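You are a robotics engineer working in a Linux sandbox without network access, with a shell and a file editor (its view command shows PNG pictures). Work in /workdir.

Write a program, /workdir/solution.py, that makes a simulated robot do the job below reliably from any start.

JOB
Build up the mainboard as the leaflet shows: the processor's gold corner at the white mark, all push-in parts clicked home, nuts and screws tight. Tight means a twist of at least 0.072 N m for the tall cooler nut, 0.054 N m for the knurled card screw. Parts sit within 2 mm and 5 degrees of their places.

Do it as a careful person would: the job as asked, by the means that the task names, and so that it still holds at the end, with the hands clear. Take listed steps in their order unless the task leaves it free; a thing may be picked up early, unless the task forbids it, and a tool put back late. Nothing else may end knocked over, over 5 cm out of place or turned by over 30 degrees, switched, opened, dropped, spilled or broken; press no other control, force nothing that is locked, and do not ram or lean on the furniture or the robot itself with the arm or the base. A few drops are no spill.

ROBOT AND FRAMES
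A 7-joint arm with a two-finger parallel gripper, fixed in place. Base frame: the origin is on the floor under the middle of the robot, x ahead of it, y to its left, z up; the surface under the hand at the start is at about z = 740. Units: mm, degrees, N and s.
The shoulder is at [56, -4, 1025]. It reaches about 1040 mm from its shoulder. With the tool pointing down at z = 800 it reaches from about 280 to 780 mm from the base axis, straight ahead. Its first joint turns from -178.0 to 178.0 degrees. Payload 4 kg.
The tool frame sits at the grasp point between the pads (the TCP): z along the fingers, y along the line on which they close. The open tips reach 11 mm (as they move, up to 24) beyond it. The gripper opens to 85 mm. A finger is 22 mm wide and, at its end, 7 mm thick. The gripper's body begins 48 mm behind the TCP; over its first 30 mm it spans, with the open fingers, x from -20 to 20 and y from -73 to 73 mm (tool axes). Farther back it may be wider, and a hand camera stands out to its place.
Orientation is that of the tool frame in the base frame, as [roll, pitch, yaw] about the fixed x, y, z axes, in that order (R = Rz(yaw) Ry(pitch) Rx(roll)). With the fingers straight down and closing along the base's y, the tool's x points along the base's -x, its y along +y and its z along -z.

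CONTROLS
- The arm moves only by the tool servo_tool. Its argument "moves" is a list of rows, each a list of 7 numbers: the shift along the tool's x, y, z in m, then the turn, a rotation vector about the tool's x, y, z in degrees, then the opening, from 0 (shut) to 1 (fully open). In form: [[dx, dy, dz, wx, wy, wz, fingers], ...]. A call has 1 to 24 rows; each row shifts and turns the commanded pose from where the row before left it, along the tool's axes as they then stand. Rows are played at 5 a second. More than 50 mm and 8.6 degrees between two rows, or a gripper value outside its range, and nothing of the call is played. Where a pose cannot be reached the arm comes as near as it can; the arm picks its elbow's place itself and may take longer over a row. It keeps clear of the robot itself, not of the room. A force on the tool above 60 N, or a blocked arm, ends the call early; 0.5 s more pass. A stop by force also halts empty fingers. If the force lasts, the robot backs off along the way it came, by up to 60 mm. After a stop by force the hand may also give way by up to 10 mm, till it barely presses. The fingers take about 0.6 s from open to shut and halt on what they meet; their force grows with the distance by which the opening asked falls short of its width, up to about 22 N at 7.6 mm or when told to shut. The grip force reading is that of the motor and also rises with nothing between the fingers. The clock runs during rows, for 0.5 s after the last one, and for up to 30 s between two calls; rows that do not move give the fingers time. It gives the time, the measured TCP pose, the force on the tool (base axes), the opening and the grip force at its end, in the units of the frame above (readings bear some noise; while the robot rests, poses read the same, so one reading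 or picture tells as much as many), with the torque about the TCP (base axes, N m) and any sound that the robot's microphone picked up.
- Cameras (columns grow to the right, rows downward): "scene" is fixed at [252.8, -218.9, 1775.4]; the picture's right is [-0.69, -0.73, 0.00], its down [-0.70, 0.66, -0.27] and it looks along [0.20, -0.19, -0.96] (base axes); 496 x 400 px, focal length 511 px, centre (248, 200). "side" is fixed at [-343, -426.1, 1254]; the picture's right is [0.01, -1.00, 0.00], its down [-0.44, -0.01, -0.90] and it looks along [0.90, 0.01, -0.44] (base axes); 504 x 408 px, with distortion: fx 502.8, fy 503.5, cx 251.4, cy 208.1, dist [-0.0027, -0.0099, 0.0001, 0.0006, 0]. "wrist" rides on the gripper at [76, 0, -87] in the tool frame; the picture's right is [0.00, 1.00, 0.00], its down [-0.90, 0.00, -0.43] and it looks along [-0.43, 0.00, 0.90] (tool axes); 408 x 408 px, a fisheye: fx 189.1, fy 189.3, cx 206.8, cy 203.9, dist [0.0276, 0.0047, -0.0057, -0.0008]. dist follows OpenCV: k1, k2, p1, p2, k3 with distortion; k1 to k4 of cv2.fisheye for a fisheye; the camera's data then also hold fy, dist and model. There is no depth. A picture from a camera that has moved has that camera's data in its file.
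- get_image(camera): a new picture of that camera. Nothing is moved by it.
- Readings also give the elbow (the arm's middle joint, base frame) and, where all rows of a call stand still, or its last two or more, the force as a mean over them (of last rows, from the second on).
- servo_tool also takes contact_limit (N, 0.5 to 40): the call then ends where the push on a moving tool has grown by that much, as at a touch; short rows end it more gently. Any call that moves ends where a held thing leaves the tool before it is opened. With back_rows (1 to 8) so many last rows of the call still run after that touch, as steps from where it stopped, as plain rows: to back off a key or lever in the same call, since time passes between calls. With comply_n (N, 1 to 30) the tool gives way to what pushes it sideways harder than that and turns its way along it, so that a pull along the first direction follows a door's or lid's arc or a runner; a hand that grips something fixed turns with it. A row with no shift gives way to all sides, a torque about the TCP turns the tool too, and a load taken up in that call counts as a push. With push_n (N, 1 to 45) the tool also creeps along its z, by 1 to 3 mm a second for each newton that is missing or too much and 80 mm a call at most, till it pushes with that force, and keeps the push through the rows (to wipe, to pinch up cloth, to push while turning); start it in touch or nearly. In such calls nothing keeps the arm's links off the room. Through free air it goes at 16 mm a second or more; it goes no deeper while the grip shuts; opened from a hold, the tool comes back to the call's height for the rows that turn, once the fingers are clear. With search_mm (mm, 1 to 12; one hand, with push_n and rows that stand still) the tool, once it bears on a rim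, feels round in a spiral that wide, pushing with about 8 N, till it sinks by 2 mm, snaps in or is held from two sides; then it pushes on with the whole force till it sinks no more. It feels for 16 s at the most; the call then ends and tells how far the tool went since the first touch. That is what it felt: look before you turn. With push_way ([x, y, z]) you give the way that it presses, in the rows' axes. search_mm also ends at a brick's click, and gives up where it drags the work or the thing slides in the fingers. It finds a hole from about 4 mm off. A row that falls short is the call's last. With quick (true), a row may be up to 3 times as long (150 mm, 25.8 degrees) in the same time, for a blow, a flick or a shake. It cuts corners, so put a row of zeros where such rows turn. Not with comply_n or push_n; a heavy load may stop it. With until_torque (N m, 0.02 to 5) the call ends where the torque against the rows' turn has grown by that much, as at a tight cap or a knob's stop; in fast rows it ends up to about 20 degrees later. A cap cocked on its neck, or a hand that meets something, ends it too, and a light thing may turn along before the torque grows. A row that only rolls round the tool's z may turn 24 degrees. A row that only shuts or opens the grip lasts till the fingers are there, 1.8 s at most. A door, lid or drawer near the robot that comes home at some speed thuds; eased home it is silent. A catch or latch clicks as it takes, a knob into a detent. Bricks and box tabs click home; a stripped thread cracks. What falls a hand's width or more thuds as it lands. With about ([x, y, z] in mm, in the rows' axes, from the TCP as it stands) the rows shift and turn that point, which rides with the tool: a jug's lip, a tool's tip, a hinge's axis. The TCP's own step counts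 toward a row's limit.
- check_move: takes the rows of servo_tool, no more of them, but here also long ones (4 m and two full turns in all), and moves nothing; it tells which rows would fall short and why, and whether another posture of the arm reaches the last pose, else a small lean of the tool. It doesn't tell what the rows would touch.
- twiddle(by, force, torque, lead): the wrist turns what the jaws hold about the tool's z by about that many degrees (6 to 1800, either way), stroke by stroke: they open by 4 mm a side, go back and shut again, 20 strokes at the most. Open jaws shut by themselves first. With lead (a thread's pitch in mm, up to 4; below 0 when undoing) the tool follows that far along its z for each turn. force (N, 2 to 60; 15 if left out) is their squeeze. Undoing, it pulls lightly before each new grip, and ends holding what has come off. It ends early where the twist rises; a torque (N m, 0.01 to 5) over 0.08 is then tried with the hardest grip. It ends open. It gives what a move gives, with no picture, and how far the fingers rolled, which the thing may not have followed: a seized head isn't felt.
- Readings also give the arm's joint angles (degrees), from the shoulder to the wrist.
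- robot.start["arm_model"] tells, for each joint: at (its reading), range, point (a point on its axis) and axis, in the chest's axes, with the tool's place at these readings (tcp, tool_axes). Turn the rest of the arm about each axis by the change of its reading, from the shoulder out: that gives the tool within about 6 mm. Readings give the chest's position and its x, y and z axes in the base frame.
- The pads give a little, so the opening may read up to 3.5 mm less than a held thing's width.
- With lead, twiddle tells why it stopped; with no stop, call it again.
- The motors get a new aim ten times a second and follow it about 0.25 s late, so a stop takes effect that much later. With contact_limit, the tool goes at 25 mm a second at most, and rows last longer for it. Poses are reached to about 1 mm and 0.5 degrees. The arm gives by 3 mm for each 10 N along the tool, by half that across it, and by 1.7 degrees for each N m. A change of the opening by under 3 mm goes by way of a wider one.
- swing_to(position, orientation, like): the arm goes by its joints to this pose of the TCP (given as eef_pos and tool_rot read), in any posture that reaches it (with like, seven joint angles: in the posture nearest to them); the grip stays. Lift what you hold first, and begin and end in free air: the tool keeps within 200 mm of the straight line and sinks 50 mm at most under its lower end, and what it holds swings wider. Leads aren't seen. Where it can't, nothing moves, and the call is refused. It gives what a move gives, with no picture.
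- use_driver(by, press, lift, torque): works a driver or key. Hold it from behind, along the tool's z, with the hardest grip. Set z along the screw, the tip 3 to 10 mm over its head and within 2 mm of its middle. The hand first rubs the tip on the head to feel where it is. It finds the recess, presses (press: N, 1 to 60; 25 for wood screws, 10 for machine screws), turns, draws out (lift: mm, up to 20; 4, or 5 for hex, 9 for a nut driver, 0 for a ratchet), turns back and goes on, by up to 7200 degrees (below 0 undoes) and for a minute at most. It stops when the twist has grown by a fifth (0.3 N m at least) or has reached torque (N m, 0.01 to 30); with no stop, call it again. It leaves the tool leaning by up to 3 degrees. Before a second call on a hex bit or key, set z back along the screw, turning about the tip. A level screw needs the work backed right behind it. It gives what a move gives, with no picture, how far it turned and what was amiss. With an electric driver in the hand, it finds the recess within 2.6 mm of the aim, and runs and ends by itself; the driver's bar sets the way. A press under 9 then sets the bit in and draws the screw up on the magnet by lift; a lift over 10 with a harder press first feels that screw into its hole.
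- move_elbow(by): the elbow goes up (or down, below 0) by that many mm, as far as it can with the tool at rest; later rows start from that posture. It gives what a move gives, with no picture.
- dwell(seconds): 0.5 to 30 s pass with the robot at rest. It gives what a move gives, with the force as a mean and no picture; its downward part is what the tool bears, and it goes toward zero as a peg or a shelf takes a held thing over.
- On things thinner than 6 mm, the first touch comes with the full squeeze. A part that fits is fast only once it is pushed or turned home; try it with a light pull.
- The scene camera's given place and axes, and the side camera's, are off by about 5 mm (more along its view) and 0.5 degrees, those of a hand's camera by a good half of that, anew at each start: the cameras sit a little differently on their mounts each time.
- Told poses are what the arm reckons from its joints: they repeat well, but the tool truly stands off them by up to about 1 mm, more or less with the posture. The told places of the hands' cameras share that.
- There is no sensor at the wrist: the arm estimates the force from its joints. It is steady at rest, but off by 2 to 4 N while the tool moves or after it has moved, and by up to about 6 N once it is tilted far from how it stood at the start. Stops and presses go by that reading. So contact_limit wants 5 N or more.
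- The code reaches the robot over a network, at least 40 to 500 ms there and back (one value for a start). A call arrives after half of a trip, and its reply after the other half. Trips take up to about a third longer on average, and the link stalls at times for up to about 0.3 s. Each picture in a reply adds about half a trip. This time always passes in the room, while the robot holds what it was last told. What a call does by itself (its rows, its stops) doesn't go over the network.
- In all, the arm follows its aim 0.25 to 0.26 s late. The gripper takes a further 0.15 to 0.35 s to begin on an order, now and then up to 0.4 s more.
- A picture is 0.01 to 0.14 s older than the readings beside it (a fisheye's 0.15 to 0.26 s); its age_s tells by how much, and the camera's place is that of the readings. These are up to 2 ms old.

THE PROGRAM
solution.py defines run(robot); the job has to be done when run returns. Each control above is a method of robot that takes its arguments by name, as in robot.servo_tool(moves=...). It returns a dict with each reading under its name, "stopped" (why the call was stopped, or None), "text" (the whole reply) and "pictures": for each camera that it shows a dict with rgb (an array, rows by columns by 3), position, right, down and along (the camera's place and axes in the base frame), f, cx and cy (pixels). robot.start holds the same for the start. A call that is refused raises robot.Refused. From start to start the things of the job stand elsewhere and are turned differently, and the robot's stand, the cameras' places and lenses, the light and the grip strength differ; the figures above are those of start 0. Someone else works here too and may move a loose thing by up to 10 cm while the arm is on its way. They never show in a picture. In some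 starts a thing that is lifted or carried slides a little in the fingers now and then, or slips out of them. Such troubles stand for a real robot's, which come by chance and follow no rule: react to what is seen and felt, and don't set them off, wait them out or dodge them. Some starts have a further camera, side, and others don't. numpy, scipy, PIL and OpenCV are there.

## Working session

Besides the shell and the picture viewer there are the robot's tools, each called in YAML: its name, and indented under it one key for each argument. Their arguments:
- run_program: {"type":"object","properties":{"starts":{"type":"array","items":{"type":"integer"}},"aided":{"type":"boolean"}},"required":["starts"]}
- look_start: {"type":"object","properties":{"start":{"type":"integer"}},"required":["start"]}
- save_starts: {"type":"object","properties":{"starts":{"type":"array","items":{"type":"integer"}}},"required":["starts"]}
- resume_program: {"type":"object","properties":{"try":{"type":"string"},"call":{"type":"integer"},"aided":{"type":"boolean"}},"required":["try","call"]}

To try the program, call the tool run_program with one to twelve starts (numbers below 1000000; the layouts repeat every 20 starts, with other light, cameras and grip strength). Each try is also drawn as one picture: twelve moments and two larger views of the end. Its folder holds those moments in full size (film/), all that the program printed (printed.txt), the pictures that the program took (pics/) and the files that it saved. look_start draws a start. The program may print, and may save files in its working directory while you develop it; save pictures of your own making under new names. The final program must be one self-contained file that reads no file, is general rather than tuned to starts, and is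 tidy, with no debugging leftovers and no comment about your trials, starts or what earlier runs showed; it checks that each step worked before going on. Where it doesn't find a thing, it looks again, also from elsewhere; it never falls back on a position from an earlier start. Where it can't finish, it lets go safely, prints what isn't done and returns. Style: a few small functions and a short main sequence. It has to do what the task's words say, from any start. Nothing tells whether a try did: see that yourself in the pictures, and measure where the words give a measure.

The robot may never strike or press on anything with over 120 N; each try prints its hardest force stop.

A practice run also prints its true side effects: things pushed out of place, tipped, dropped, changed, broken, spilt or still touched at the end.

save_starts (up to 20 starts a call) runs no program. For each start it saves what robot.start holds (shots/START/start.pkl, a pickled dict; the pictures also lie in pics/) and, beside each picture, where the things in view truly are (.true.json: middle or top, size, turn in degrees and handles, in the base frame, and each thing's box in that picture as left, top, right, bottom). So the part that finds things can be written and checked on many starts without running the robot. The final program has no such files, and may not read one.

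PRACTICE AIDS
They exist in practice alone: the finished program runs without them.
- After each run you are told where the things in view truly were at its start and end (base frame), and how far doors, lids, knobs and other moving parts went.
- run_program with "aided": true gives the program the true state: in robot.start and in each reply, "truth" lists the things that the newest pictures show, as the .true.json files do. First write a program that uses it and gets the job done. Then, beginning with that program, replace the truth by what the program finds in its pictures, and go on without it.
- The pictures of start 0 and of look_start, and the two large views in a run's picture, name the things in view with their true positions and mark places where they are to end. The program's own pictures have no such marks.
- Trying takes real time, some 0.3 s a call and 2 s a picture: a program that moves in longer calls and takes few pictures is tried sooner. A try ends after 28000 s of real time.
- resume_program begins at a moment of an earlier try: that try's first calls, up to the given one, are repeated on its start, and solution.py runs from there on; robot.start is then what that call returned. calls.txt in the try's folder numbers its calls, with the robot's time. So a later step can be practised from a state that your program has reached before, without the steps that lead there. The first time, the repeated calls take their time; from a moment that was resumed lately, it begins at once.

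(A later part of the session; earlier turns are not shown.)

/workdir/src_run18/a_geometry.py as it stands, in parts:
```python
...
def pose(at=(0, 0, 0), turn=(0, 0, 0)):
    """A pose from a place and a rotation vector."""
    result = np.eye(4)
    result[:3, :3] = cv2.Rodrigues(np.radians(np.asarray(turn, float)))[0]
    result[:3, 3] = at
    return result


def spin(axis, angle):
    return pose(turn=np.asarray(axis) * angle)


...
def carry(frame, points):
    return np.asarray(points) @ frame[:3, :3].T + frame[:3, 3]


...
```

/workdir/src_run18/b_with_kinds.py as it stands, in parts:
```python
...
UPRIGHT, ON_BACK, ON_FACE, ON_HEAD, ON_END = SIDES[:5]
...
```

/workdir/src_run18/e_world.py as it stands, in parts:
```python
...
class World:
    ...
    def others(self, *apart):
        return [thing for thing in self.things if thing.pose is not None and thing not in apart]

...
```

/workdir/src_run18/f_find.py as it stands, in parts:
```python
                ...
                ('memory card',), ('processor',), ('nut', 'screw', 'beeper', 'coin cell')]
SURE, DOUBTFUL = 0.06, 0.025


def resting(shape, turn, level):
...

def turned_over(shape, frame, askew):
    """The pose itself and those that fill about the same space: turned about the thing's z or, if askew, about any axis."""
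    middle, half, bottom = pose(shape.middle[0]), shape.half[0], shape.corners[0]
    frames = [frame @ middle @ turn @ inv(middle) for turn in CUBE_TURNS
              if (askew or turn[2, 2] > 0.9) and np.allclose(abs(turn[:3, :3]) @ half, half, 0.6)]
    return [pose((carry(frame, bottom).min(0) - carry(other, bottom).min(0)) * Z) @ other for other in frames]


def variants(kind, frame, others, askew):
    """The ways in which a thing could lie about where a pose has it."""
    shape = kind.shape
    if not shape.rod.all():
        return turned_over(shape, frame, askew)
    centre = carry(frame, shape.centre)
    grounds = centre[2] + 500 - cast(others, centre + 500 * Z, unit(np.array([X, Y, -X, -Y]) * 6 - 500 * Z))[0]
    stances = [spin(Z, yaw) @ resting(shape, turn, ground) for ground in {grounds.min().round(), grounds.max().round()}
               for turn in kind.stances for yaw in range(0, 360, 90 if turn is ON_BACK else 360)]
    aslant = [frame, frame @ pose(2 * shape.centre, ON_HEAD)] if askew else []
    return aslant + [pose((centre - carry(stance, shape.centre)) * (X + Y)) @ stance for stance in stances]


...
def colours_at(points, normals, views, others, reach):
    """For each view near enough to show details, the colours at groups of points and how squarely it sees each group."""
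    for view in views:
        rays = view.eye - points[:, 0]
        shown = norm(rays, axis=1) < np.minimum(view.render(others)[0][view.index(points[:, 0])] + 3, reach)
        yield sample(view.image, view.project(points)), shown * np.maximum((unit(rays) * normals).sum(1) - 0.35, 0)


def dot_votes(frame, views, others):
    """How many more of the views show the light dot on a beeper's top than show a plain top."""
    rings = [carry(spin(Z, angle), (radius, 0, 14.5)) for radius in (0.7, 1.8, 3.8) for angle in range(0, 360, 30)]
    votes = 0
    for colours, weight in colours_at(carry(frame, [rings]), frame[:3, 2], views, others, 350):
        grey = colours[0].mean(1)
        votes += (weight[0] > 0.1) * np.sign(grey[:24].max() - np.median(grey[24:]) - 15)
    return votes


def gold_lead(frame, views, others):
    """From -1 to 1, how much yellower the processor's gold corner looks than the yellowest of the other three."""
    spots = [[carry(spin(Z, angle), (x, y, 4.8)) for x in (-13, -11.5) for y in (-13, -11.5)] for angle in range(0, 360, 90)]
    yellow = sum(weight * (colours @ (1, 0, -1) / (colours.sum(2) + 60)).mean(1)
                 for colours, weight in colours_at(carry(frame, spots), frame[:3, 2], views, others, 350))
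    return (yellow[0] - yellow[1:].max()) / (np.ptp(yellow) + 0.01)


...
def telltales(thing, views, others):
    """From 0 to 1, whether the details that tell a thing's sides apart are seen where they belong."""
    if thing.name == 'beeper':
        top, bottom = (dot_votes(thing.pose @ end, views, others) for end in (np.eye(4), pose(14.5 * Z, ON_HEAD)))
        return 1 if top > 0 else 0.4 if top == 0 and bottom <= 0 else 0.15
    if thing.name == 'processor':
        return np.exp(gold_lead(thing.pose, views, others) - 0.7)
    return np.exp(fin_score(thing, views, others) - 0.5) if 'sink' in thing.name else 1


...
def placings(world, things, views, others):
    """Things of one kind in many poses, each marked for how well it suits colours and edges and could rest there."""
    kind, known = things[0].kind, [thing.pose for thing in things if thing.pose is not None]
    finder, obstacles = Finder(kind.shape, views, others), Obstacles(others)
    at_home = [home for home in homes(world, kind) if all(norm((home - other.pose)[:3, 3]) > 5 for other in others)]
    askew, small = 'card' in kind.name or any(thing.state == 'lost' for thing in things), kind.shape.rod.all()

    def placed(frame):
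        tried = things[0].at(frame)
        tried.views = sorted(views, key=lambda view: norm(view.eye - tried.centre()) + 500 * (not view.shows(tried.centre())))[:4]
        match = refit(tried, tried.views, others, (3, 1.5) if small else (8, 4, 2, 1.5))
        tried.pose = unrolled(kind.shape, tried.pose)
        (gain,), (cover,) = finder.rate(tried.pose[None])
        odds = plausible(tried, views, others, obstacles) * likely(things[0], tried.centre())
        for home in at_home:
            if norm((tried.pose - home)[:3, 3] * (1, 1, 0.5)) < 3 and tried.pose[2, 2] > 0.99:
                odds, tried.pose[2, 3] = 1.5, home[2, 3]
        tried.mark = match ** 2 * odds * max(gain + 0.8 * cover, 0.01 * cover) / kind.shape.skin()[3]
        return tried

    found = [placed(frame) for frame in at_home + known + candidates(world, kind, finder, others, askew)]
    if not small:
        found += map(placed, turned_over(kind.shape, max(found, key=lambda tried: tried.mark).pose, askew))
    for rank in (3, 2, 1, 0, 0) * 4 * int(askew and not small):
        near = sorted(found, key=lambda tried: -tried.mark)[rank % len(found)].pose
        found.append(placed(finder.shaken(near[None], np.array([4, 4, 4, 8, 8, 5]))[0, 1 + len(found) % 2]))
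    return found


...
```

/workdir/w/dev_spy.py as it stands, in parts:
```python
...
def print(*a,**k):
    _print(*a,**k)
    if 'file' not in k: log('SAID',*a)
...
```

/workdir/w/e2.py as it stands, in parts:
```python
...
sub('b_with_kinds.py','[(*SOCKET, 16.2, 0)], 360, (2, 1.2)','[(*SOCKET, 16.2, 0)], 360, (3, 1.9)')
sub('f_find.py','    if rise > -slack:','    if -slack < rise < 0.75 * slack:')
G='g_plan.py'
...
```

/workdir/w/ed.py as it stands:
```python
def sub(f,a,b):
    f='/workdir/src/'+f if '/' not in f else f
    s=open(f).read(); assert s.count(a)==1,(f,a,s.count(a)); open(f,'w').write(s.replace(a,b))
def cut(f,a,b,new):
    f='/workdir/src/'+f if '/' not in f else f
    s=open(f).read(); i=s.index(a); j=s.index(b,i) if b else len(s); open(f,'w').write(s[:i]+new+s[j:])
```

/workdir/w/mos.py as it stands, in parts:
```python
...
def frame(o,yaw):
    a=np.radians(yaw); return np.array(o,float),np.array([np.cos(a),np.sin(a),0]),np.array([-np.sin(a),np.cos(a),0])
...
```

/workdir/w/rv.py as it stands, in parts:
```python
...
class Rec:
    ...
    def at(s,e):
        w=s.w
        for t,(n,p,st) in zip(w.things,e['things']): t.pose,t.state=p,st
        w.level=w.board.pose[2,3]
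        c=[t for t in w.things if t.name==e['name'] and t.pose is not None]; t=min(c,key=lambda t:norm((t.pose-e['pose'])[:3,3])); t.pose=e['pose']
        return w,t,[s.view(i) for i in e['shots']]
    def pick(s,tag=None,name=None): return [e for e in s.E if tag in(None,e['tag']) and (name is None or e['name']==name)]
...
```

```bash
cd /workdir && cat src/e_world.py && cat w/lib.py && ls runs | tail -15
```

```text
# ---------------------------------------------------------------- the work place

class World:
    """The arm, and what is known about the things round it."""

    def __init__(self, robot):
        self.arm, self.lens = Arm(robot), Lens(robot.start['pictures']['wrist'])
        self.mount, self.gain, self.level = np.eye(4), np.ones(3), 740
        self.board, self.table, self.leaflet = Thing('board', BOARD), Thing('table', None), Thing('leaflet', LEAFLET)
        self.furniture = {kind.name: Thing(kind.name, kind.shape, None, kind) for kind in FURNITURE}
        self.parts = [Thing(kind.name, kind.shape, None, kind, 'home' if kind.homes[0] and not kind.twist else 'loose')
                      for kind in PARTS for _ in kind.seats]
        self.first_views, self.first_places = [], []
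        self.things = [self.board, self.table, self.leaflet, Thing('floor', FLOOR, np.eye(4)), *self.furniture.values(), *self.parts]

    def others(self, *apart):
        return [thing for thing in self.things if thing.pose is not None and thing not in apart]

    def carried(self, tool):
        """The hand at a tool pose, and what it holds."""
        held = self.arm.held
        return [self.arm.hand().at(tool)] + ([held[0].at(tool @ held[1])] if held else [])

    def room(self, tools):
        """How far the hand and what it holds stay from everything else at these tool poses."""
        obstacles = Obstacles(self.others(self.arm.held and self.arm.held[0]))
        return min(obstacles.room(thing) for tool in tools for thing in self.carried(tool))

    def raised(self, tool, height):
        """The pose lifted till all that the arm carries is that high above the table."""
        lowest = min(carry(thing.pose, thing.shape.hull)[:, 2].min() for thing in self.carried(tool))
        return self.arm.within_reach(pose(max(self.level + height - lowest, 0) * Z) @ tool)

    def route(self, target):
        """Poses over the hand and over the target, no higher than it takes, and whether a straight move may join them."""
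        arm, routes = self.arm, []
        now, usual = np.array(arm.reply['joint angles']), arm.posture(arm.aim)[0]
        for height in range(50, 300, 15):
            start, end = self.raised(arm.aim, height), self.raised(target, height)
            path = between(start, end, 16)
            postures = [arm.posture(tool)[0] for tool in path]
            straight = (all(angles is not None for angles in postures) and abs(np.diff(postures, axis=0)).max() < 20
                        and abs(postures[0] - now).max() < 25)
            if not straight:
                first = now if postures[0] is None or usual is None else now + postures[0] - usual
                path = [arm.tool_at(angles) for angles in np.linspace(first, postures[-1], 16)]
            routes.append((self.room(path), start, end, straight))
            if routes[-1][0] > 15:
                break
        return max(routes, key=lambda route: route[0])[1:]

    def travel(self, target):
        """Up, across and down to the target."""
        arm = self.arm
        for attempt in range(3):
            start, end, straight = self.route(target)
            if straight and not attempt:
                arrived = arm.glide(start, end, target, step=25 if arm.held else 45)
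            else:
                arm.glide(start)
                arrived = not arm.reply['stopped'] and arm.swing(end) and arm.glide(target)
            if arrived:
                return
            if arm.reply['stopped']:
                break
            arm.settle()
        raise Trouble('the arm did not get where it was sent')

    def snap(self):
        self.arm.settle()
        picture = self.arm.robot.get_image(camera='wrist')['pictures']['wrist']
        return View(picture, self.arm.hand(), self.lens, self.mount, self.gain)

    def look(self, point, yaw, distance, tilt=0):
        """A picture of a point from that far above it, the camera facing `yaw` from the fingers."""
        tool = pointing_down(yaw) @ spin(Y, tilt)
        tool[:3, 3] = point - tool[:3, :3] @ (CAMERA + distance * Z)
        while self.room([self.arm.within_reach(tool)]) < 20:
            tool[2, 3] += 15
        self.travel(self.arm.within_reach(tool))
        return self.snap()

    def bearing(self, point):
        return np.degrees(np.arctan2(*(point - self.arm.shoulder)[1::-1]))

    def look_closely(self, thing):
        point = thing.centre()
        return [self.look(point, self.bearing(point) + turn, 135 + thing.shape.radius / 2, -32) for turn in (-75, 75)]

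    def spots(self, middle, radius, count=30000):
        """Random spots just above the table, round a point."""
        spots = np.c_[rng.uniform(-radius, radius, (count, 2)) + middle[:2], self.level + rng.uniform(5, 35, count)]
        return spots[norm(spots[:, :2] - middle[:2], axis=1) < radius]


def guess_gain(rgb):
    """A first white balance, from all that has the hue of the table."""
    rgb = rgb.reshape(-1, 3).astype(float)
    wood = (rgb[:, 0] > 100) & (rgb[:, 0] > 1.1 * rgb[:, 1]) & (rgb[:, 0] > 1.45 * rgb[:, 2])
    return PAINTS['wood'][1] / np.median(rgb[wood], axis=0) * 1.1 if wood.sum() > 500 else np.ones(3)


def find_board(world):
    """Looks for the board where the first picture suggests it, and then all round the robot."""
    arm, board = world.arm, world.board
    picture = arm.reply['pictures']['wrist']
    world.gain = guess_gain(picture['rgb'])
    view = View(picture, arm.hand(), world.lens, world.mount, world.gain)
    spots = world.spots(arm.shoulder, 900)
    hint = np.median(Finder(BOARD, [view], []).guesses(spots, [np.eye(4)])[:, :3, 3], axis=0)
    for yaw in world.bearing(hint) + np.array([0, -45, 45, -90, 90]):
        view = world.look(carry(spin(Z, yaw), (540, 0, world.level)) + arm.shoulder * (X + Y), yaw, 420)
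        world.gain = guess_gain(view.rgb)
        view.correct(world.mount, world.gain)
        finder = Finder(BOARD, [view], [])
        board.pose = finder.climb(finder.guesses(spots, [pose(world.level * Z)]), (30, 30, 0, 0, 0, 15))[0]
        if fit(board, [view], [], (10, 10, 5, 0.5, 0.5, 3)) > 0.22 and finder.rate(board.pose[None])[1][0] > 5000:
            return view
    raise Trouble('the board was not found')


def survey(world):
    """Pictures of the whole work place, and of the board from all sides."""
    def look(x, y, turn, distance, tilt=0):
        return world.look(carry(world.board.pose, (x, y, 0)), yaw_of(world.board.pose) + 90 + turn, distance, tilt)
    views = [look(0, -10, -90, 230, -20), look(0, -10, 90, 230, -20)]
    views += [look(x, -130, 0, 280) for x in (310, 110, -110, -310)]
    views += [look(x, 120, 0, 280, 10) for x in (-310, -110, 110, 310)]
    return views + [look(x, y, turn, 160, -20) for x, y, turn in ((60, 50, -90), (-60, 50, -90), (-60, -50, 90), (60, -50, 90))]


def adjust(world, views):
    """Moves the camera on the hand, and the board, till the board's edges and the finger pads fit in all the views."""
    board, drift = world.board, np.zeros(12)
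    stiffness = np.diag(1 / np.square([4, 4, 4, 0.5, 0.5, 0.5, 10, 10, 1, 0.01, 0.01, 3]))
    for reach in (14, 8, 5, 2.5, 1.5, 1.5):
        edges, slopes, centre = [], [], board.centre()
        for view in views[:4 if reach > 3 else None]:
            found = [find_edges(view, board, [], reach), find_edges(view, Thing('pads', PADS, view.hand.pose), [], reach)]
            for seen, on_board in zip(found[:1 + (reach < 2)], (1, 0)):
                edges.append(seen)
                slopes.append(np.c_[-seen.slopes(view.eye) @ np.kron(np.eye(2), view.pose[:3, :3]), on_board * seen.slopes(centre)])
        change = solve(edges, slopes, stiffness, drift, reach)[0]
        drift += change
        world.mount = world.mount @ pose(change[:3], change[3:6])
        board.pose = pose(centre + change[6:9], change[9:]) @ pose(-centre) @ board.pose
        for view in views:
            view.correct(world.mount, world.gain)


def calibrate(world, views):
    """Finds the camera's true place and the board's pose; only then do the first two views, from the sides, agree with the rest."""
    first = pose((*world.board.pose[:2, 3], world.level), Z * yaw_of(world.board.pose))
    for scatter in (0, *[3] * 11):
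        world.mount, world.board.pose = pose(rng.normal(0, scatter, 3)), first
        for view in views:
            view.correct(world.mount, world.gain)
        adjust(world, views)
        agreements = [agreement(world.board, [view], []) for view in views]
        if min(agreements[:2]) > 0.75 * np.median(agreements[2:]):
            world.level = world.board.pose[2, 3]
            return
    raise Trouble('the pictures of the board do not agree with each other')


def measure_table(world, views):
    """The table reaches as far as wood is seen; the leaflet stands where the wood ends behind the board."""
    steps = np.arange(-600, 600, 4)
    grid = np.dstack([*np.meshgrid(steps, steps), np.zeros((len(steps),) * 2)])
    votes = []
    for view in views:
        where = view.index(carry(world.board.pose, grid))
        shown = view.render([world.board])[0][where] > 5000
        votes.append(shown * np.sign(paint_odds()[colour_code(view.image).ravel()[where], list(PAINTS).index('wood')] - 1))
    wood = np.sign(np.sum(votes, axis=0))
    left, front = (steps[np.cumsum(near.clip(-0.2, 1).sum(0)).argmin() + 1] for near in (wood[100:190], wood[:150, 60:240].T))
    world.table.shape, world.table.pose = Shape(box('wood', left, 600, front, 600, -25, 0), step=20), world.board.pose
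    fit(world.table, views, world.others(world.table), (10, 10, 0.1, 0.01, 0.01, 0.3), (8, 4, 2))
    lines = []
    for yaw in np.arange(-40, 41, 1.5):
        along, behind = np.moveaxis(carry(spin(Z, -yaw), grid[90:211, 90:211])[..., :2], 2, 0)
        stencil = (abs(along) < 210) * (abs(behind) < 25) * -np.sign(behind)
        match = cv2.filter2D(wood, -1, stencil) * (grid[..., 1] > 160)
        lines.append((match.max(), yaw, match.argmax()))
    _, yaw, place = max(lines)
    world.leaflet.pose = world.board.pose @ pose(grid.reshape(-1, 3)[place], yaw * Z) @ spin(X, -28.4)
    fit(world.leaflet, views, world.others(world.leaflet), (20, 10, 0.1, 0.05, 0.05, 3), (12, 6, 3))


import glob,pickle,sys,time
for _f in sorted(glob.glob('/workdir/src/[a-y]_*.py')): exec(compile(open(_f).read(),_f,'exec'))
from cam import save
from mos import tile
from truth import things as truth_things
np.set_printoptions(precision=2,suppress=True,linewidth=170)
def load(f): return pickle.load(open(f,'rb'))
def mkview(p):
    t,R=p['tcp']; T=pose(t); T[:3,:3]=R
    return View(p,Thing('hand',hand(round(p['grip'])),T),Lens(p),np.eye(4),(1,1.09,1.23))
def draw(view,things,centre,w,px=400,others=(),hand=True):
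    centre=np.asarray(centre,float)
    d=unit(centre-view.eye); up=-view.pose[:3,1]; ex=unit(np.cross(d,up)); ey=np.cross(ex,d)
    u,v=np.meshgrid((np.arange(px)+.5)/px*w-w/2,w/2-(np.arange(px)+.5)/px*w)
    im=sample(view.image,view.project(centre+u[...,None]*ex+v[...,None]*ey))
    im=(255*(im/255).clip(0,1)**.75).astype(np.uint8)
    for t in things:
        e=find_edges(view,t,[o for o in [*things,*others] if o is not t],1.5)
        r=e.points-view.eye; r=r*(norm(centre-view.eye)/(r@d))[:,None]+view.eye-centre
        wt=e.match(np.zeros(len(r)),.7)[1] if len(r) else []
        for q,k in zip(r,wt):
            cv2.circle(im,(int((q@ex/w+.5)*px),int((.5-q@ey/w)*px)),1,(0,255,0) if k>.3 else (255,0,255),-1)
    return im
def over(view,things,scale=1):
    im=cv2.resize((255*(view.image/255).clip(0,1)**.75).astype(np.uint8)[:320],None,fx=scale,fy=scale,interpolation=cv2.INTER_CUBIC)
    for t in things:
        e=find_edges(view,t,[o for o in things if o is not t],1.5)
        wt=e.match(np.zeros(len(e.points)),.7)[1] if len(e.points) else []
        for q,k in zip(((view.project(e.points)+.5)*scale).astype(int),wt):
            if q[1]<len(im): im[q[1],q[0]]=(0,255,0) if k>.3 else (255,0,255)
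    return im
def label(im,t): cv2.putText(im,str(t),(3,14),0,.5,(255,255,0)); return im
def near(V,Xp,n=4):
    o=[(norm(Xp-v.eye),i) for i,v in enumerate(V) if norm(v.project(np.array(Xp,float))-[206,204])<175 and (v.project(np.array(Xp,float))[1]<220 or abs(v.project(np.array(Xp,float))[0]-200)<45 and v.project(np.array(Xp,float))[1]<290)]
    return [V[i] for _,i in sorted(o)[:n]]
def fitdims(thing,views,others,sig=3,reaches=(5,3,2,1.5),show=True,hand=True):
    """frees every solid's bounds; pose stays"""
    sh=thing.shape; names=list(PAINTS); M=len(sh.low); lo,hi=sh.low.copy(),sh.high.copy(); drift=np.zeros(6*M)
    for reach in reaches:
        s=Shape(*[(names[p],r,l,h) for p,r,l,h in zip(sh.paint,sh.rod,lo,hi)],step=sh.step); t=Thing('',s,thing.pose)
        E=[find_edges(v,t,[*others]+[v.hand]*hand,reach) for v in views]; SL=[]
        for e in E:
            f=((carry(inv(t.pose),e.points)-s.low[e.solid])/(2*s.half[e.solid])); g=e.slope@t.pose[:3,:3]
            J=np.zeros((len(f),M,6)); J[np.arange(len(f)),e.solid]=np.c_[g*(1-f),g*f]; SL.append(J.reshape(len(f),6*M))
        K=np.eye(6*M)/sig**2
        for m in range(M):
            if s.half[m,2]<.2:
                a=np.zeros(6*M);a[6*m+2]=1;a[6*m+5]=-1;K+=np.outer(a,a)*1e4
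            if s.rod[m]:
                a=np.zeros(6*M);a[6*m+np.array([0,3,1,4])]=[-1,1,1,-1];K+=np.outer(a,a)*1e4
        c,w=solve(E,SL,K,drift,reach); drift+=c; c=c.reshape(M,6); lo+=c[:,:3]; hi+=c[:,3:]; hi=np.maximum(hi,lo+.05)
    A=np.vstack(SL); sd=np.sqrt(np.diag(inv(A.T*w@A/.49+K))).reshape(M,6)
    if show:
        print(thing.name,'q',w.mean().round(2))
        for m in range(M):
            f=lambda v,k:('%.1f'%v)+('?' if sd[m,k]>.3 else '')
            print(' ',m,names[sh.paint[m]],'rod' if sh.rod[m] else '', ' | '.join(f(lo[m,k],k)+' '+f(hi[m,k],k+3) for k in range(3)))
    return Thing(thing.name,Shape(*[(names[p],r,l,h) for p,r,l,h in zip(sh.paint,sh.rod,lo,hi)],step=sh.step),thing.pose)
def P(x,y,z,yaw): return pose((x,y,z),(0,0,yaw))
class Fake:
    def __init__(s,n): s.start=load(f'/workdir/shots/{n}/start.pkl')
017_start110
017_start111
017_start114
018_start120
018_start121
018_start122
018_start123
018_start124
018_start125
018_start126
018_start127
018_start128
018_start129
018_start130
018_start131
```

```bash
cd /workdir && cat src/c_vision.py
```

```text
# ---------------------------------------------------------------- pictures

ODDS_STEPS = 10


@lru_cache
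def paint_odds():
    """For each colour code and paint, the log odds that this paint shows that colour, against just anything."""
    colours, table = np.indices((64, 64, 64), np.float32).reshape(3, -1).T * 4 + 2, []
    for dark, usual, bright, scatter in PAINTS.values():
        offset, density = colours - np.float32(usual), 0
        for way in np.float32([dark, bright]) - np.float32(usual):
            along = np.maximum(offset @ way / (way @ way), 0)
            aside = ((offset - along[:, None] * way) ** 2).sum(1) / scatter ** 2
            density = np.maximum(density, 1 / (1 + 1.5 * along ** 2) ** 3 / (1 + aside / 4) ** 3 * (along > 0))
        table.append((density + 1e-12) / density.sum())
    table[0] = (2 * table[0] + table[1] + np.mean(table, axis=0)) / 4
    table[1] = np.max(table[3:], axis=0)
    return np.log(0.1 + 0.9 * np.array(table).T / table[0][:, None]).astype(np.float32)


def colour_code(colours):
    return (colours.clip(0, 255).astype(np.int32) // 4) @ np.int32([4096, 64, 1])


def sample(image, pixels):
    pixels = pixels.astype(np.float32)
    return cv2.remap(image, pixels[..., 0], pixels[..., 1], cv2.INTER_CUBIC, borderMode=cv2.BORDER_REPLICATE).astype(np.float32)


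class Lens:
    """The hand camera's fisheye lens, and the rows of its picture that the gripper's body leaves free."""

    def __init__(self, picture):
        self.focal, self.middle = (picture['f'], picture['fy']), (picture['cx'], picture['cy'])
        self.size = picture['rgb'].shape[1], round(0.77 * picture['rgb'].shape[0])
        angles = np.linspace(0.01, 1.2, 100)
        radii = angles * np.polyval([*picture['dist'][::-1], 1], angles ** 2)
        self.scale = np.polyfit(np.cos(angles), radii / np.sin(angles), 4).tolist()
        pixels = np.indices(self.size).T.reshape(-1, 2)
        self.free = ((pixels > 3) & (pixels < np.subtract(self.size, 4))).all(1) & (norm(pixels - self.middle, axis=1) < self.size[0] / 2)
        flat = (pixels[self.free] - self.middle) / self.focal
        angle = np.interp(norm(flat, axis=1), radii, angles)
        self.rays = np.c_[unit(flat) * np.sin(angle)[:, None], np.cos(angle)]

    def pixels(self, x, y, z):
        """The column and the row that show a point in the camera's frame."""
        distance = np.sqrt(x * x + y * y + z * z)
        cosine, scale = z / distance, self.scale[0]
        for factor in self.scale[1:]:
            scale = scale * cosine + factor
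        scale = scale / (distance * (z > 0) + 1e-3)
        return x * scale * self.focal[0] + self.middle[0], y * scale * self.focal[1] + self.middle[1]

    def index(self, column, row):
        column, row = ((value + 0.5).clip(0, size - 1).astype(np.int32) for value, size in zip((column, row), self.size))
        return row * self.size[0] + column


class View:
    """A picture of the hand camera, with the camera's pose and the hand as it then stood."""

    def __init__(self, picture, hand, lens, mount, gain):
        self.rgb, self.hand, self.lens, self.told = picture['rgb'][:lens.size[1]].copy(), hand, lens, pose(picture['position'])
        left, _, right = np.linalg.svd(np.array([picture['right'], picture['down'], picture['along']]).T)
        self.told[:3, :3] = left @ right
        self.correct(mount, gain)

    def correct(self, mount, gain):
        """Applies what is known about the camera's true place and about the light."""
        self.pose = self.told @ mount
        self.eye, self.image = self.pose[:3, 3], np.uint8((self.rgb * np.float32(gain)).round().clip(0, 255))
        self.image[self.rgb.min(2) > 235] = 240
        self.news = np.zeros(len(self.lens.free), np.int8)
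        self.forget()

    def forget(self):
        self.layers, self.scene, self.depth, self.paint = {}, None, None, None

    def local(self, points):
        return np.moveaxis((points - self.eye) @ self.pose[:3, :3], -1, 0)

    def project(self, points):
        return np.stack(self.lens.pixels(*self.local(points)), -1)

    def index(self, points):
        return self.lens.index(*self.lens.pixels(*self.local(points)))

    def shows(self, point):
        return self.lens.free[self.index(point)] and self.index(point) not in self.layer(self.hand)[0]

    def layer(self, thing):
        """The pixels that a thing covers, with their distances and paints."""
        key = thing.shape, thing.pose.tobytes()
        if key not in self.layers:
            distance, paint = cast([thing], self.eye, self.lens.rays @ self.pose[:3, :3].T)
            met = paint >= 0
            self.layers[key] = np.int32(np.flatnonzero(self.lens.free)[met]), np.float16(distance[met].clip(0, 1e4)), np.int8(paint[met])
        return self.layers[key]

    def render(self, things):
        """For each pixel the distance and the paint that these things would give; what the hand hides is at distance 0."""
        scene = [(thing.shape, thing.pose.tobytes()) for thing in things]
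        if scene != self.scene:
            self.scene, self.depth, self.paint = scene, self.lens.free * np.float16(1e4), 0 * self.news
            self.depth[self.layer(self.hand)[0]] = 0
            for where, distance, paints in map(self.layer, things):
                first = distance < self.depth[where]
                self.depth[where[first]], self.paint[where[first]] = distance[first], paints[first]
        return self.depth, self.paint

    def meets(self, thing, others, rays):
        """For each ray the distance to what it meets first and its paint."""
        (depth, paint), (distance, own), where = self.render(others), cast([thing], self.eye, rays), self.index(self.eye + rays)
        front = distance < np.where(thing.shape is PADS, 1e4, depth[where] + distance / 100)
        return np.where(front, distance, depth[where]), np.where(front, own, paint[where])

    def compare(self, earlier, things, moved):
        """Notes 1 where the picture differs from an earlier one from the same place, -1 where not, and 0 where things were moved."""
        size, near = self.rgb.shape[:2], np.ones((3, 3), np.uint8)
        depth, points, unknown = self.render(things)[0], np.ones((len(self.news), 3)), np.uint8(0 * self.news)
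        points[self.lens.free] = self.lens.rays * depth[self.lens.free, None].clip(1, 2000)
        old = sample(earlier.image, earlier.project(carry(self.pose, points)).reshape(*size, 2))
        old *= np.median(((self.image + 1.0) / (old + 1)).reshape(-1, 3)[depth > 0], axis=0)
        excess = np.maximum(self.image - cv2.dilate(old, near), cv2.erode(old, near) - self.image) - 0.1 * old
        for thing in [self.hand, *moved]:
            unknown[self.layer(thing)[0]] = 1
        unknown = cv2.dilate(unknown.reshape(size), near, iterations=2)
        self.news = np.int8(np.where(excess.max(2) > 6, 1, -1) * (unknown == 0)).ravel()

    def evidence(self, paints, things):
        """For each pixel the distance to these things, and how much better each paint would account for its colour.

        Blurred rims count neither way."""
        depth, paint = self.render(things)
        square, near = paint.reshape(self.rgb.shape[:2]).astype(np.uint8), np.ones((3, 3), np.uint8)
        rim, code = (cv2.dilate(square, near) != cv2.erode(square, near)).ravel(), colour_code(self.image).ravel()
        odds = paint_odds()[code[:, None], paints] - paint_odds()[code, paint][:, None]
        odds[rim] = np.minimum(odds[rim], 0) + 0.2 * np.maximum(odds[rim], 0)
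        odds[self.news < 0] = np.minimum(odds[self.news < 0], -1.5)
        odds[self.news > 0] = np.maximum(odds[self.news > 0], 0) + 1.5
        beside = cv2.dilate(odds.reshape(*square.shape, -1), near).reshape(odds.shape)
        return depth, np.int8(ODDS_STEPS * np.maximum(odds, np.clip(beside - 2, -1.5, 0)).clip(-12, 12))


def white_balance(views, things):
    """The gains that give the table its usual colour."""
    wood = np.vstack([view.rgb.reshape(-1, 3)[view.render(things)[1] == list(PAINTS).index('wood')] for view in views])
    return PAINTS['wood'][1] / np.median(wood, axis=0)


# ---------------------------------------------------------------- finding shapes by colour

class Finder:
    """Rates poses of a shape by how much better the views are explained with it than without."""

    def __init__(self, shape, views, others):
        self.shape, self.paints = shape, np.unique(shape.paint)
        self.views = [(view, *view.evidence(self.paints, others)) for view in views]

    def rate(self, poses, count=600):
        """For each pose the gain in log odds times the area that shows it, and the area that it covers."""
        points, normals, paints, area = self.shape.skin()
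        points, normals = np.float32(np.c_[points, np.ones(len(points))][:count].T), np.float32(normals[:count].T)
        paints, heights = np.int32(self.paints.searchsorted(paints[:count])), (points[:3] * normals).sum(0)
        gain, cover, sight = np.zeros(len(poses)), np.zeros(len(poses)), np.full(len(poses), 400.0 ** -2)
        centres = poses[:, :3, :3] @ self.shape.centre + poses[:, :3, 3]
        for view, depth, odds in self.views:
            squares = ((centres - view.eye) ** 2).sum(1)
            near = view.lens.free[view.index(centres)] | (squares < 9 * self.shape.radius ** 2)
            local = np.float32(inv(view.pose)[:3] @ poses[near])
            x, y, z = (local[:, k] @ points for k in range(3))
            facing = -np.einsum('ni,nij->nj', local[:, :, 3], local[:, :, :3]) @ normals - heights
            distance, where = np.sqrt(x * x + y * y + z * z), view.lens.index(*view.lens.pixels(x, y, z))
            behind = depth.take(where)
            weight = np.maximum(facing, 0) / (distance * distance * distance) * (distance < behind + 4)
            gain[near] += (weight * odds.take(where * len(self.paints) + paints)).mean(1) * area
            cover[near] += weight.mean(1) * area
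            sight[near] += (behind > 0).mean(1) / squares[near]
        return gain / sight / ODDS_STEPS, cover / sight

    def guesses(self, spots, stances, rise=0, count=6000):
        """Poses in any of the stances and any yaw, mostly at spots where the shape's first paint is unexplained."""
        votes, seen = np.zeros(len(spots)), np.zeros(len(spots))
        for view, depth, odds in self.views:
            where = view.index(spots)
            shown = norm(spots - view.eye, axis=1) < depth[where] + 10
            votes += shown * odds[where, self.paints.searchsorted(self.shape.paint[0])] / ODDS_STEPS
            seen += shown
        chance = np.clip(votes / (seen + 0.5), 0, 1) ** 2 + 1e-6
        cells = np.unique(spots[:, :2] // (2 * self.shape.radius) @ (1000, 1), return_inverse=True)[1]
        chance /= np.bincount(cells, chance)[cells] + 0.02 * np.bincount(cells)[cells]
        poses = np.array(stances)[rng.integers(len(stances), size=count)]
        poses[:, :3, :3] = Rotation.from_euler('z', rng.uniform(0, 2 * np.pi, (count, 1))).as_matrix() @ poses[:, :3, :3]
        anchors = self.shape.middle[0] + self.shape.half[0] * rng.uniform(-0.8, 0.8, (count, 3))
        places = spots[rng.choice(len(spots), count, p=chance / chance.sum())] - np.einsum('nij,nj->ni', poses[:, :3, :3], anchors)
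        poses[:, :2, 3] = places[:, :2]
        poses[:, 2, 3] += (places - poses[:, :3, 3])[:, 2].clip(0, rise)
        return poses

    def distinct(self, poses, count, crowd):
        """The first poses, leaving out those that are much like an earlier one or lie where a crowd of them does."""
        marks = (poses[:, :3, :3] @ self.shape.marks.T + poses[:, :3, 3:]).reshape(len(poses), -1)
        centres, near = (poses[:, :3, :3] @ self.shape.centre + poses[:, :3, 3])[:, :2], np.zeros(len(poses))
        left, kept = np.arange(len(poses)), []
        while len(left) and len(kept) < count:
            kept.append(left[0])
            near[left] += norm(centres[left] - centres[left[0]], axis=1) < self.shape.radius + 3
            alike = abs(marks[left] - marks[left[0]]).max(1) < 3 + self.shape.radius / 6
            left = left[~alike & (near[left] < crowd)]
        return poses[kept]

    def shaken(self, poses, freedom, count=24):
        """For each pose itself and some random variants; one that is free to tilt also moves along its own axes."""
        moves = rng.normal(size=(len(poses), count, 2, 3)) * freedom.reshape(2, 3) * (rng.random((len(poses), count, 2, 3)) < 0.4)
        moves[:, 0] = 0
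        if freedom[3]:
            moves[:, ::2] = moves[:, ::2] @ poses[:, None, :3, :3].transpose(0, 1, 3, 2)
        pivots = self.shape.middle[0] + self.shape.half[0] * rng.integers(-1, 2, (len(poses), count, 3))
        tried = np.repeat(poses[:, None], count, 1)
        turns = Rotation.from_rotvec(moves[:, :, 1].reshape(-1, 3), degrees=True).as_matrix().reshape(-1, count, 3, 3)
        tried[..., :3, :3] = turns @ tried[..., :3, :3]
        tried[..., :3, 3] += moves[:, :, 0] + np.einsum('nkij,nkj->nki', (poses[:, None] - tried)[..., :3, :3], pivots)
        return tried

    def improved(self, poses, freedom, share):
        """For each pose the best of its variants, which lie closer and are rated finer as `share` goes from 0 to 1."""
        tried = self.shaken(poses, np.array(freedom) * 0.12 ** share)
        gains = self.rate(tried.reshape(-1, 4, 4), int(100 + 400 * share ** 2))[0].reshape(len(poses), -1)
        return tried[np.arange(len(poses)), gains.argmax(1)][np.argsort(-gains.max(1))]

    def climb(self, poses, freedom, rounds=10, keep=4):
        """Improves the best of many poses, keeping ever fewer; the best come first."""
        poses = poses[np.argsort(-self.rate(poses, 100)[0])]
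        for share in np.linspace(0, 1, rounds):
            count = round(60 * (keep / 60) ** share)
            poses = self.improved(self.distinct(poses, count, count * self.shape.radius / 200), freedom, share)
        return poses


# ---------------------------------------------------------------- fitting shapes to edges

@dataclass
class Edges:
    """Points on a thing's edges in one view, with the edges that the picture shows across each of them."""
    points: np.ndarray
    solid: np.ndarray
    slope: np.ndarray
    offsets: np.ndarray
    strength: np.ndarray

    def match(self, moved, blur):
        """What is left to the likeliest edge after a move in pixels, and how much that counts."""
        left = self.offsets - moved[:, None]
        weight = self.strength / (1 + (left / blur) ** 2) ** 2
        best = np.arange(len(left)), weight.argmax(1)
        return left[best], weight[best]

    def slopes(self, about):
        """Pixels across the edge for each mm of shift and each degree of turn about a point."""
        return np.c_[self.slope, np.radians(np.cross(self.points - about, self.slope))]


def find_edges(view, thing, others, reach):
    """Searches the picture across the thing's visible edges, up to `reach` pixels either way."""
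    rows = thing.shape.edges(carry(inv(thing.pose), view.eye))
    points, solid = carry(thing.pose, rows[:, :3]), rows[:, 6].astype(int)
    rays, distance = unit(points - view.eye), norm(points - view.eye, axis=1)
    sideways = np.cross(rays, rows[:, 3:6] @ thing.pose[:3, :3].T)
    seen = view.lens.free[view.index(points)] & (norm(sideways, axis=1) > 0.25)
    seen[seen] = view.meets(thing, others, rays[seen])[0] > distance[seen] - 0.4
    points, solid, rays, sideways, distance = (a[seen] for a in (points, solid, rays, unit(sideways), distance))
    (near, before), (far, after) = (view.meets(thing, others, unit(rays + s * sideways / view.lens.focal[0])) for s in (-0.8, 0.8))
    seen = (before != after) | (abs(near - far) > 0.04 * distance)
    points, solid, rays, sideways, paints = (a[seen] for a in (points, solid, rays, sideways, np.c_[before, after]))
    pixels = view.project(points)
    motion = np.stack([view.project(points + 0.01 * axis) - pixels for axis in np.eye(3)], 2) / 0.01
    along = unit(np.einsum('nij,nj->ni', motion, np.cross(sideways, rays)))
    across = along[:, ::-1] * (1, -1)
    across *= np.sign(np.einsum('ni,nij,nj->n', across, motion, sideways))[:, None]
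    steps = np.arange(-reach - 1.5, reach + 1.6, 0.5)
    lines = pixels[:, None] + steps[:, None] * across[:, None]
    colours = np.zeros((*lines.shape[:2], 3), np.float32)
    if len(lines):
        colours = sum(sample(view.image, lines + s * along[:, None]) for s in (-1, 0, 1)) / 3
    rise = norm(colours[:, 3:-1] - colours[:, 1:-3], axis=2)
    left, top, right = rise[:, :-2], rise[:, 1:-1], rise[:, 2:]
    offsets = steps[3:-3] + 0.25 * (left - right) / np.minimum(left - 2 * top + right, -1e-6)
    fits = [0.3 + 0.7 / (1 + 0.6 * np.exp(-paint_odds()[colour_code(side), paint[:, None]]))
            for side, paint in zip((colours[:, :-6], colours[:, 6:]), paints.T)]
    strength = ((top >= left) & (top > right)) * top ** 2 / (top ** 2 + 10 ** 2) * fits[0] * fits[1]
    return Edges(points, solid, np.einsum('ni,nij->nj', across, motion), offsets, strength)


def solve(edges, slopes, stiffness, drift, reach):
    """The change of some unknowns that best brings the edges onto those of the picture, against a spring."""
    change, every = np.zeros(len(drift)), np.vstack(slopes)
    for blur in np.geomspace(max(reach * 0.7, 0.7), 0.7, 10):
        left, weight = (np.concatenate(a) for a in zip(*(e.match(s @ change, blur) for e, s in zip(edges, slopes))))
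        weighted = every.T * weight / blur ** 2
        change += np.linalg.solve(weighted @ every + stiffness, weighted @ left - stiffness @ (drift + change))
    return change, weight


def agreement(thing, views, others):
    """How well the thing's edges, as it lies, match those in the views: from 0 to 1."""
    weights = np.concatenate([find_edges(view, thing, others, 1.5).match(np.zeros(1), 0.7)[1] for view in views])
    return weights.sum() / (len(weights) + 5)


def fit(thing, views, others, slack, reaches=(5, 2.5, 1.5), axes=np.eye(3)):
    """Moves the thing onto its edges in the views and tells how well they agree, from 0 to 1.

    `slack` is how far it is expected to be off: along and about the given axes."""
    both = np.kron(np.eye(2), axes)
    stiffness, drift = both @ np.diag(1 / np.square(slack)) @ both.T, np.zeros(6)
    for reach in reaches:
        edges, centre = [find_edges(view, thing, others, reach) for view in views], thing.centre()
        if sum(len(e.points) for e in edges) < 10:
            return 0.0
        change, weight = solve(edges, [e.slopes(centre) for e in edges], stiffness, drift, reach)
        thing.pose = pose(centre + change[:3], change[3:]) @ pose(-centre) @ thing.pose
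        drift += change
    return weight.mean()
```

```bash
cd /workdir/w && export OMP_NUM_THREADS=1 OPENBLAS_NUM_THREADS=1 && python3 - <<'EOF'
from ed import *
sub('f_find.py','''        return turned_over(shape, frame, askew)
    centre''','''        return turned_over(shape, frame, bool(kind.seats))
    centre''')
sub('f_find.py','''def turned_over(shape, frame, askew):
    """The pose itself and those that fill about the same space: turned about the thing's z or, if askew, about any axis."""''','''def turned_over(shape, frame, freely):
    """The pose itself and those that fill about the same space: turned about the thing's z or, if freely, about any axis."""''')
sub('f_find.py','if (askew or turn[2, 2] > 0.9)','if (freely or turn[2, 2] > 0.9)')
sub('f_find.py','key=lambda tried: tried.mark).pose, askew))','key=lambda tried: tried.mark).pose, bool(kind.seats)))')
cut('f_find.py','def dot_votes','def gold_lead','''def dot_votes(frame, radius, contrast, views, others):
    """How many more of the views show a light dot of that radius in the middle of a dark face than show a plain face."""
    rings = [carry(spin(Z, angle), (share * radius, 0, 0)) for share in (0.28, 0.72, 1.52) for angle in range(0, 360, 30)]
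    votes = 0
    for colours, weight in colours_at(carry(frame, [rings]), frame[:3, 2], views, others, 350):
        grey = colours[0].mean(1)
        votes += (weight[0] > 0.1) * np.sign(grey[:24].max() - np.median(grey[24:]) - contrast)
    return votes


''')
sub('f_find.py','''    if thing.name == 'beeper':
        top, bottom = (dot_votes(thing.pose @ end, views, others) for end in (np.eye(4), pose(14.5 * Z, ON_HEAD)))
''','''    if thing.name in DOTS:
        height, radius, contrast = DOTS[thing.name]
        top, bottom = (dot_votes(thing.pose @ end, radius, contrast, views, others) for end in (pose(height * Z), pose(turn=ON_HEAD)))
''')
sub('f_find.py','SURE, DOUBTFUL = 0.06, 0.025\n',"SURE, DOUBTFUL = 0.06, 0.025\nDOTS = {'beeper': (14.5, 2.5, 15), 'fan': (14, 7.6, 65)}\n")
EOF
cat > t_fan.py <<'EOF'
from rv import *
import os
def greys(frame,radius,views,others):
    rings = [carry(spin(Z, angle), (share * radius, 0, 0)) for share in (0.28, 0.72, 1.52) for angle in range(0, 360, 30)]
    o=[]
    for colours, weight in colours_at(carry(frame, [rings]), frame[:3, 2], views, others, 350):
        g=colours[0].mean(1)
        if weight[0]>.1: o.append((int(g[:24].max()-np.median(g[24:])),int(np.median(g[:24])-np.median(g[24:]))))
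    return o
for d in sorted(glob.glob('/workdir/runs/01[5-8]_start*')):
    if not os.path.exists(d+'/rec.pkl'): continue
    try: R=Rec(d.split('/')[-1])
    except Exception as e: print(d,e); continue
    for e in (R.pick('confirm','fan')+R.pick('sits','fan')+R.pick('again','fan'))[:4]:
        try: w,t,V=R.at(e)
        except Exception as x: continue
        V=V[:2]; o=w.others(t)
        print(d[-12:],e['tag'],e.get('ok'),'up%.1f'%t.pose[2,2],'top',greys(t.pose@pose(14*Z),7.6,V,o),'bot',greys(t.pose@pose(turn=ON_HEAD),7.6,V,o))
EOF
timeout 500 python3 t_fan.py 2>&1 | cut -c1-130 | tail -90
```

```text
/015_start92 confirm True up1.0 top [(150, 143)] bot []
/015_start98 confirm True up1.0 top [(125, 123)] bot []
016_start104 confirm True up1.0 top [(162, 154)] bot []
016_start106 confirm True up-1.0 top [] bot [(130, 115)]
016_start106 confirm True up-1.0 top [] bot [(141, 130)]
016_start106 confirm True up-1.0 top [] bot [(132, 122)]
016_start106 confirm True up-1.0 top [] bot [(134, 123)]
016_start111 confirm True up-1.0 top [] bot [(126, 112)]
016_start111 confirm True up-0.0 top [(5, 4)] bot []
016_start111 confirm True up0.0 top [(5, 5)] bot []
016_start111 confirm True up-1.0 top [] bot [(13, 12)]
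018_start120 confirm True up-1.0 top [] bot [(132, 127)]
018_start120 confirm True up0.0 top [(7, 6)] bot []
018_start120 confirm True up-0.0 top [(1, 0)] bot []
018_start120 confirm True up1.0 top [(24, 21), (21, 20)] bot []
018_start121 confirm True up1.0 top [(123, 115)] bot []
018_start121 confirm True up1.0 top [(133, 127)] bot []
018_start121 again None up1.0 top [(138, 133), (140, 134)] bot []
018_start122 confirm True up1.0 top [(158, 153)] bot []
018_start123 confirm True up-1.0 top [] bot [(126, 119)]
018_start123 confirm True up0.0 top [(4, 2)] bot []
018_start123 confirm True up0.0 top [(1, 0)] bot []
018_start123 confirm True up1.0 top [(18, 16), (30, 27)] bot []
018_start125 confirm True up-1.0 top [] bot [(137, 121)]
018_start125 confirm True up-0.0 top [] bot [(107, 98)]
018_start125 confirm True up0.0 top [(1, 0)] bot []
018_start125 confirm True up1.0 top [(26, 21), (26, 25)] bot []
018_start126 confirm True up1.0 top [(140, 135)] bot []
018_start127 confirm True up1.0 top [(155, 143)] bot []
018_start128 confirm True up1.0 top [(135, 130)] bot []
018_start129 confirm True up1.0 top [(150, 143)] bot []
018_start130 confirm True up-1.0 top [] bot [(151, 145)]
018_start130 confirm True up-0.0 top [(7, 4)] bot []
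018_start130 confirm True up-0.0 top [(5, 4)] bot []
018_start130 confirm True up1.0 top [(14, 12), (25, 23)] bot []
018_start131 confirm True up-1.0 top [] bot [(136, 128)]
018_start131 confirm True up0.0 top [(6, 4)] bot []
018_start131 confirm True up0.0 top [(-4, -5)] bot []
018_start131 confirm True up1.0 top [(22, 18), (31, 29)] bot []
```

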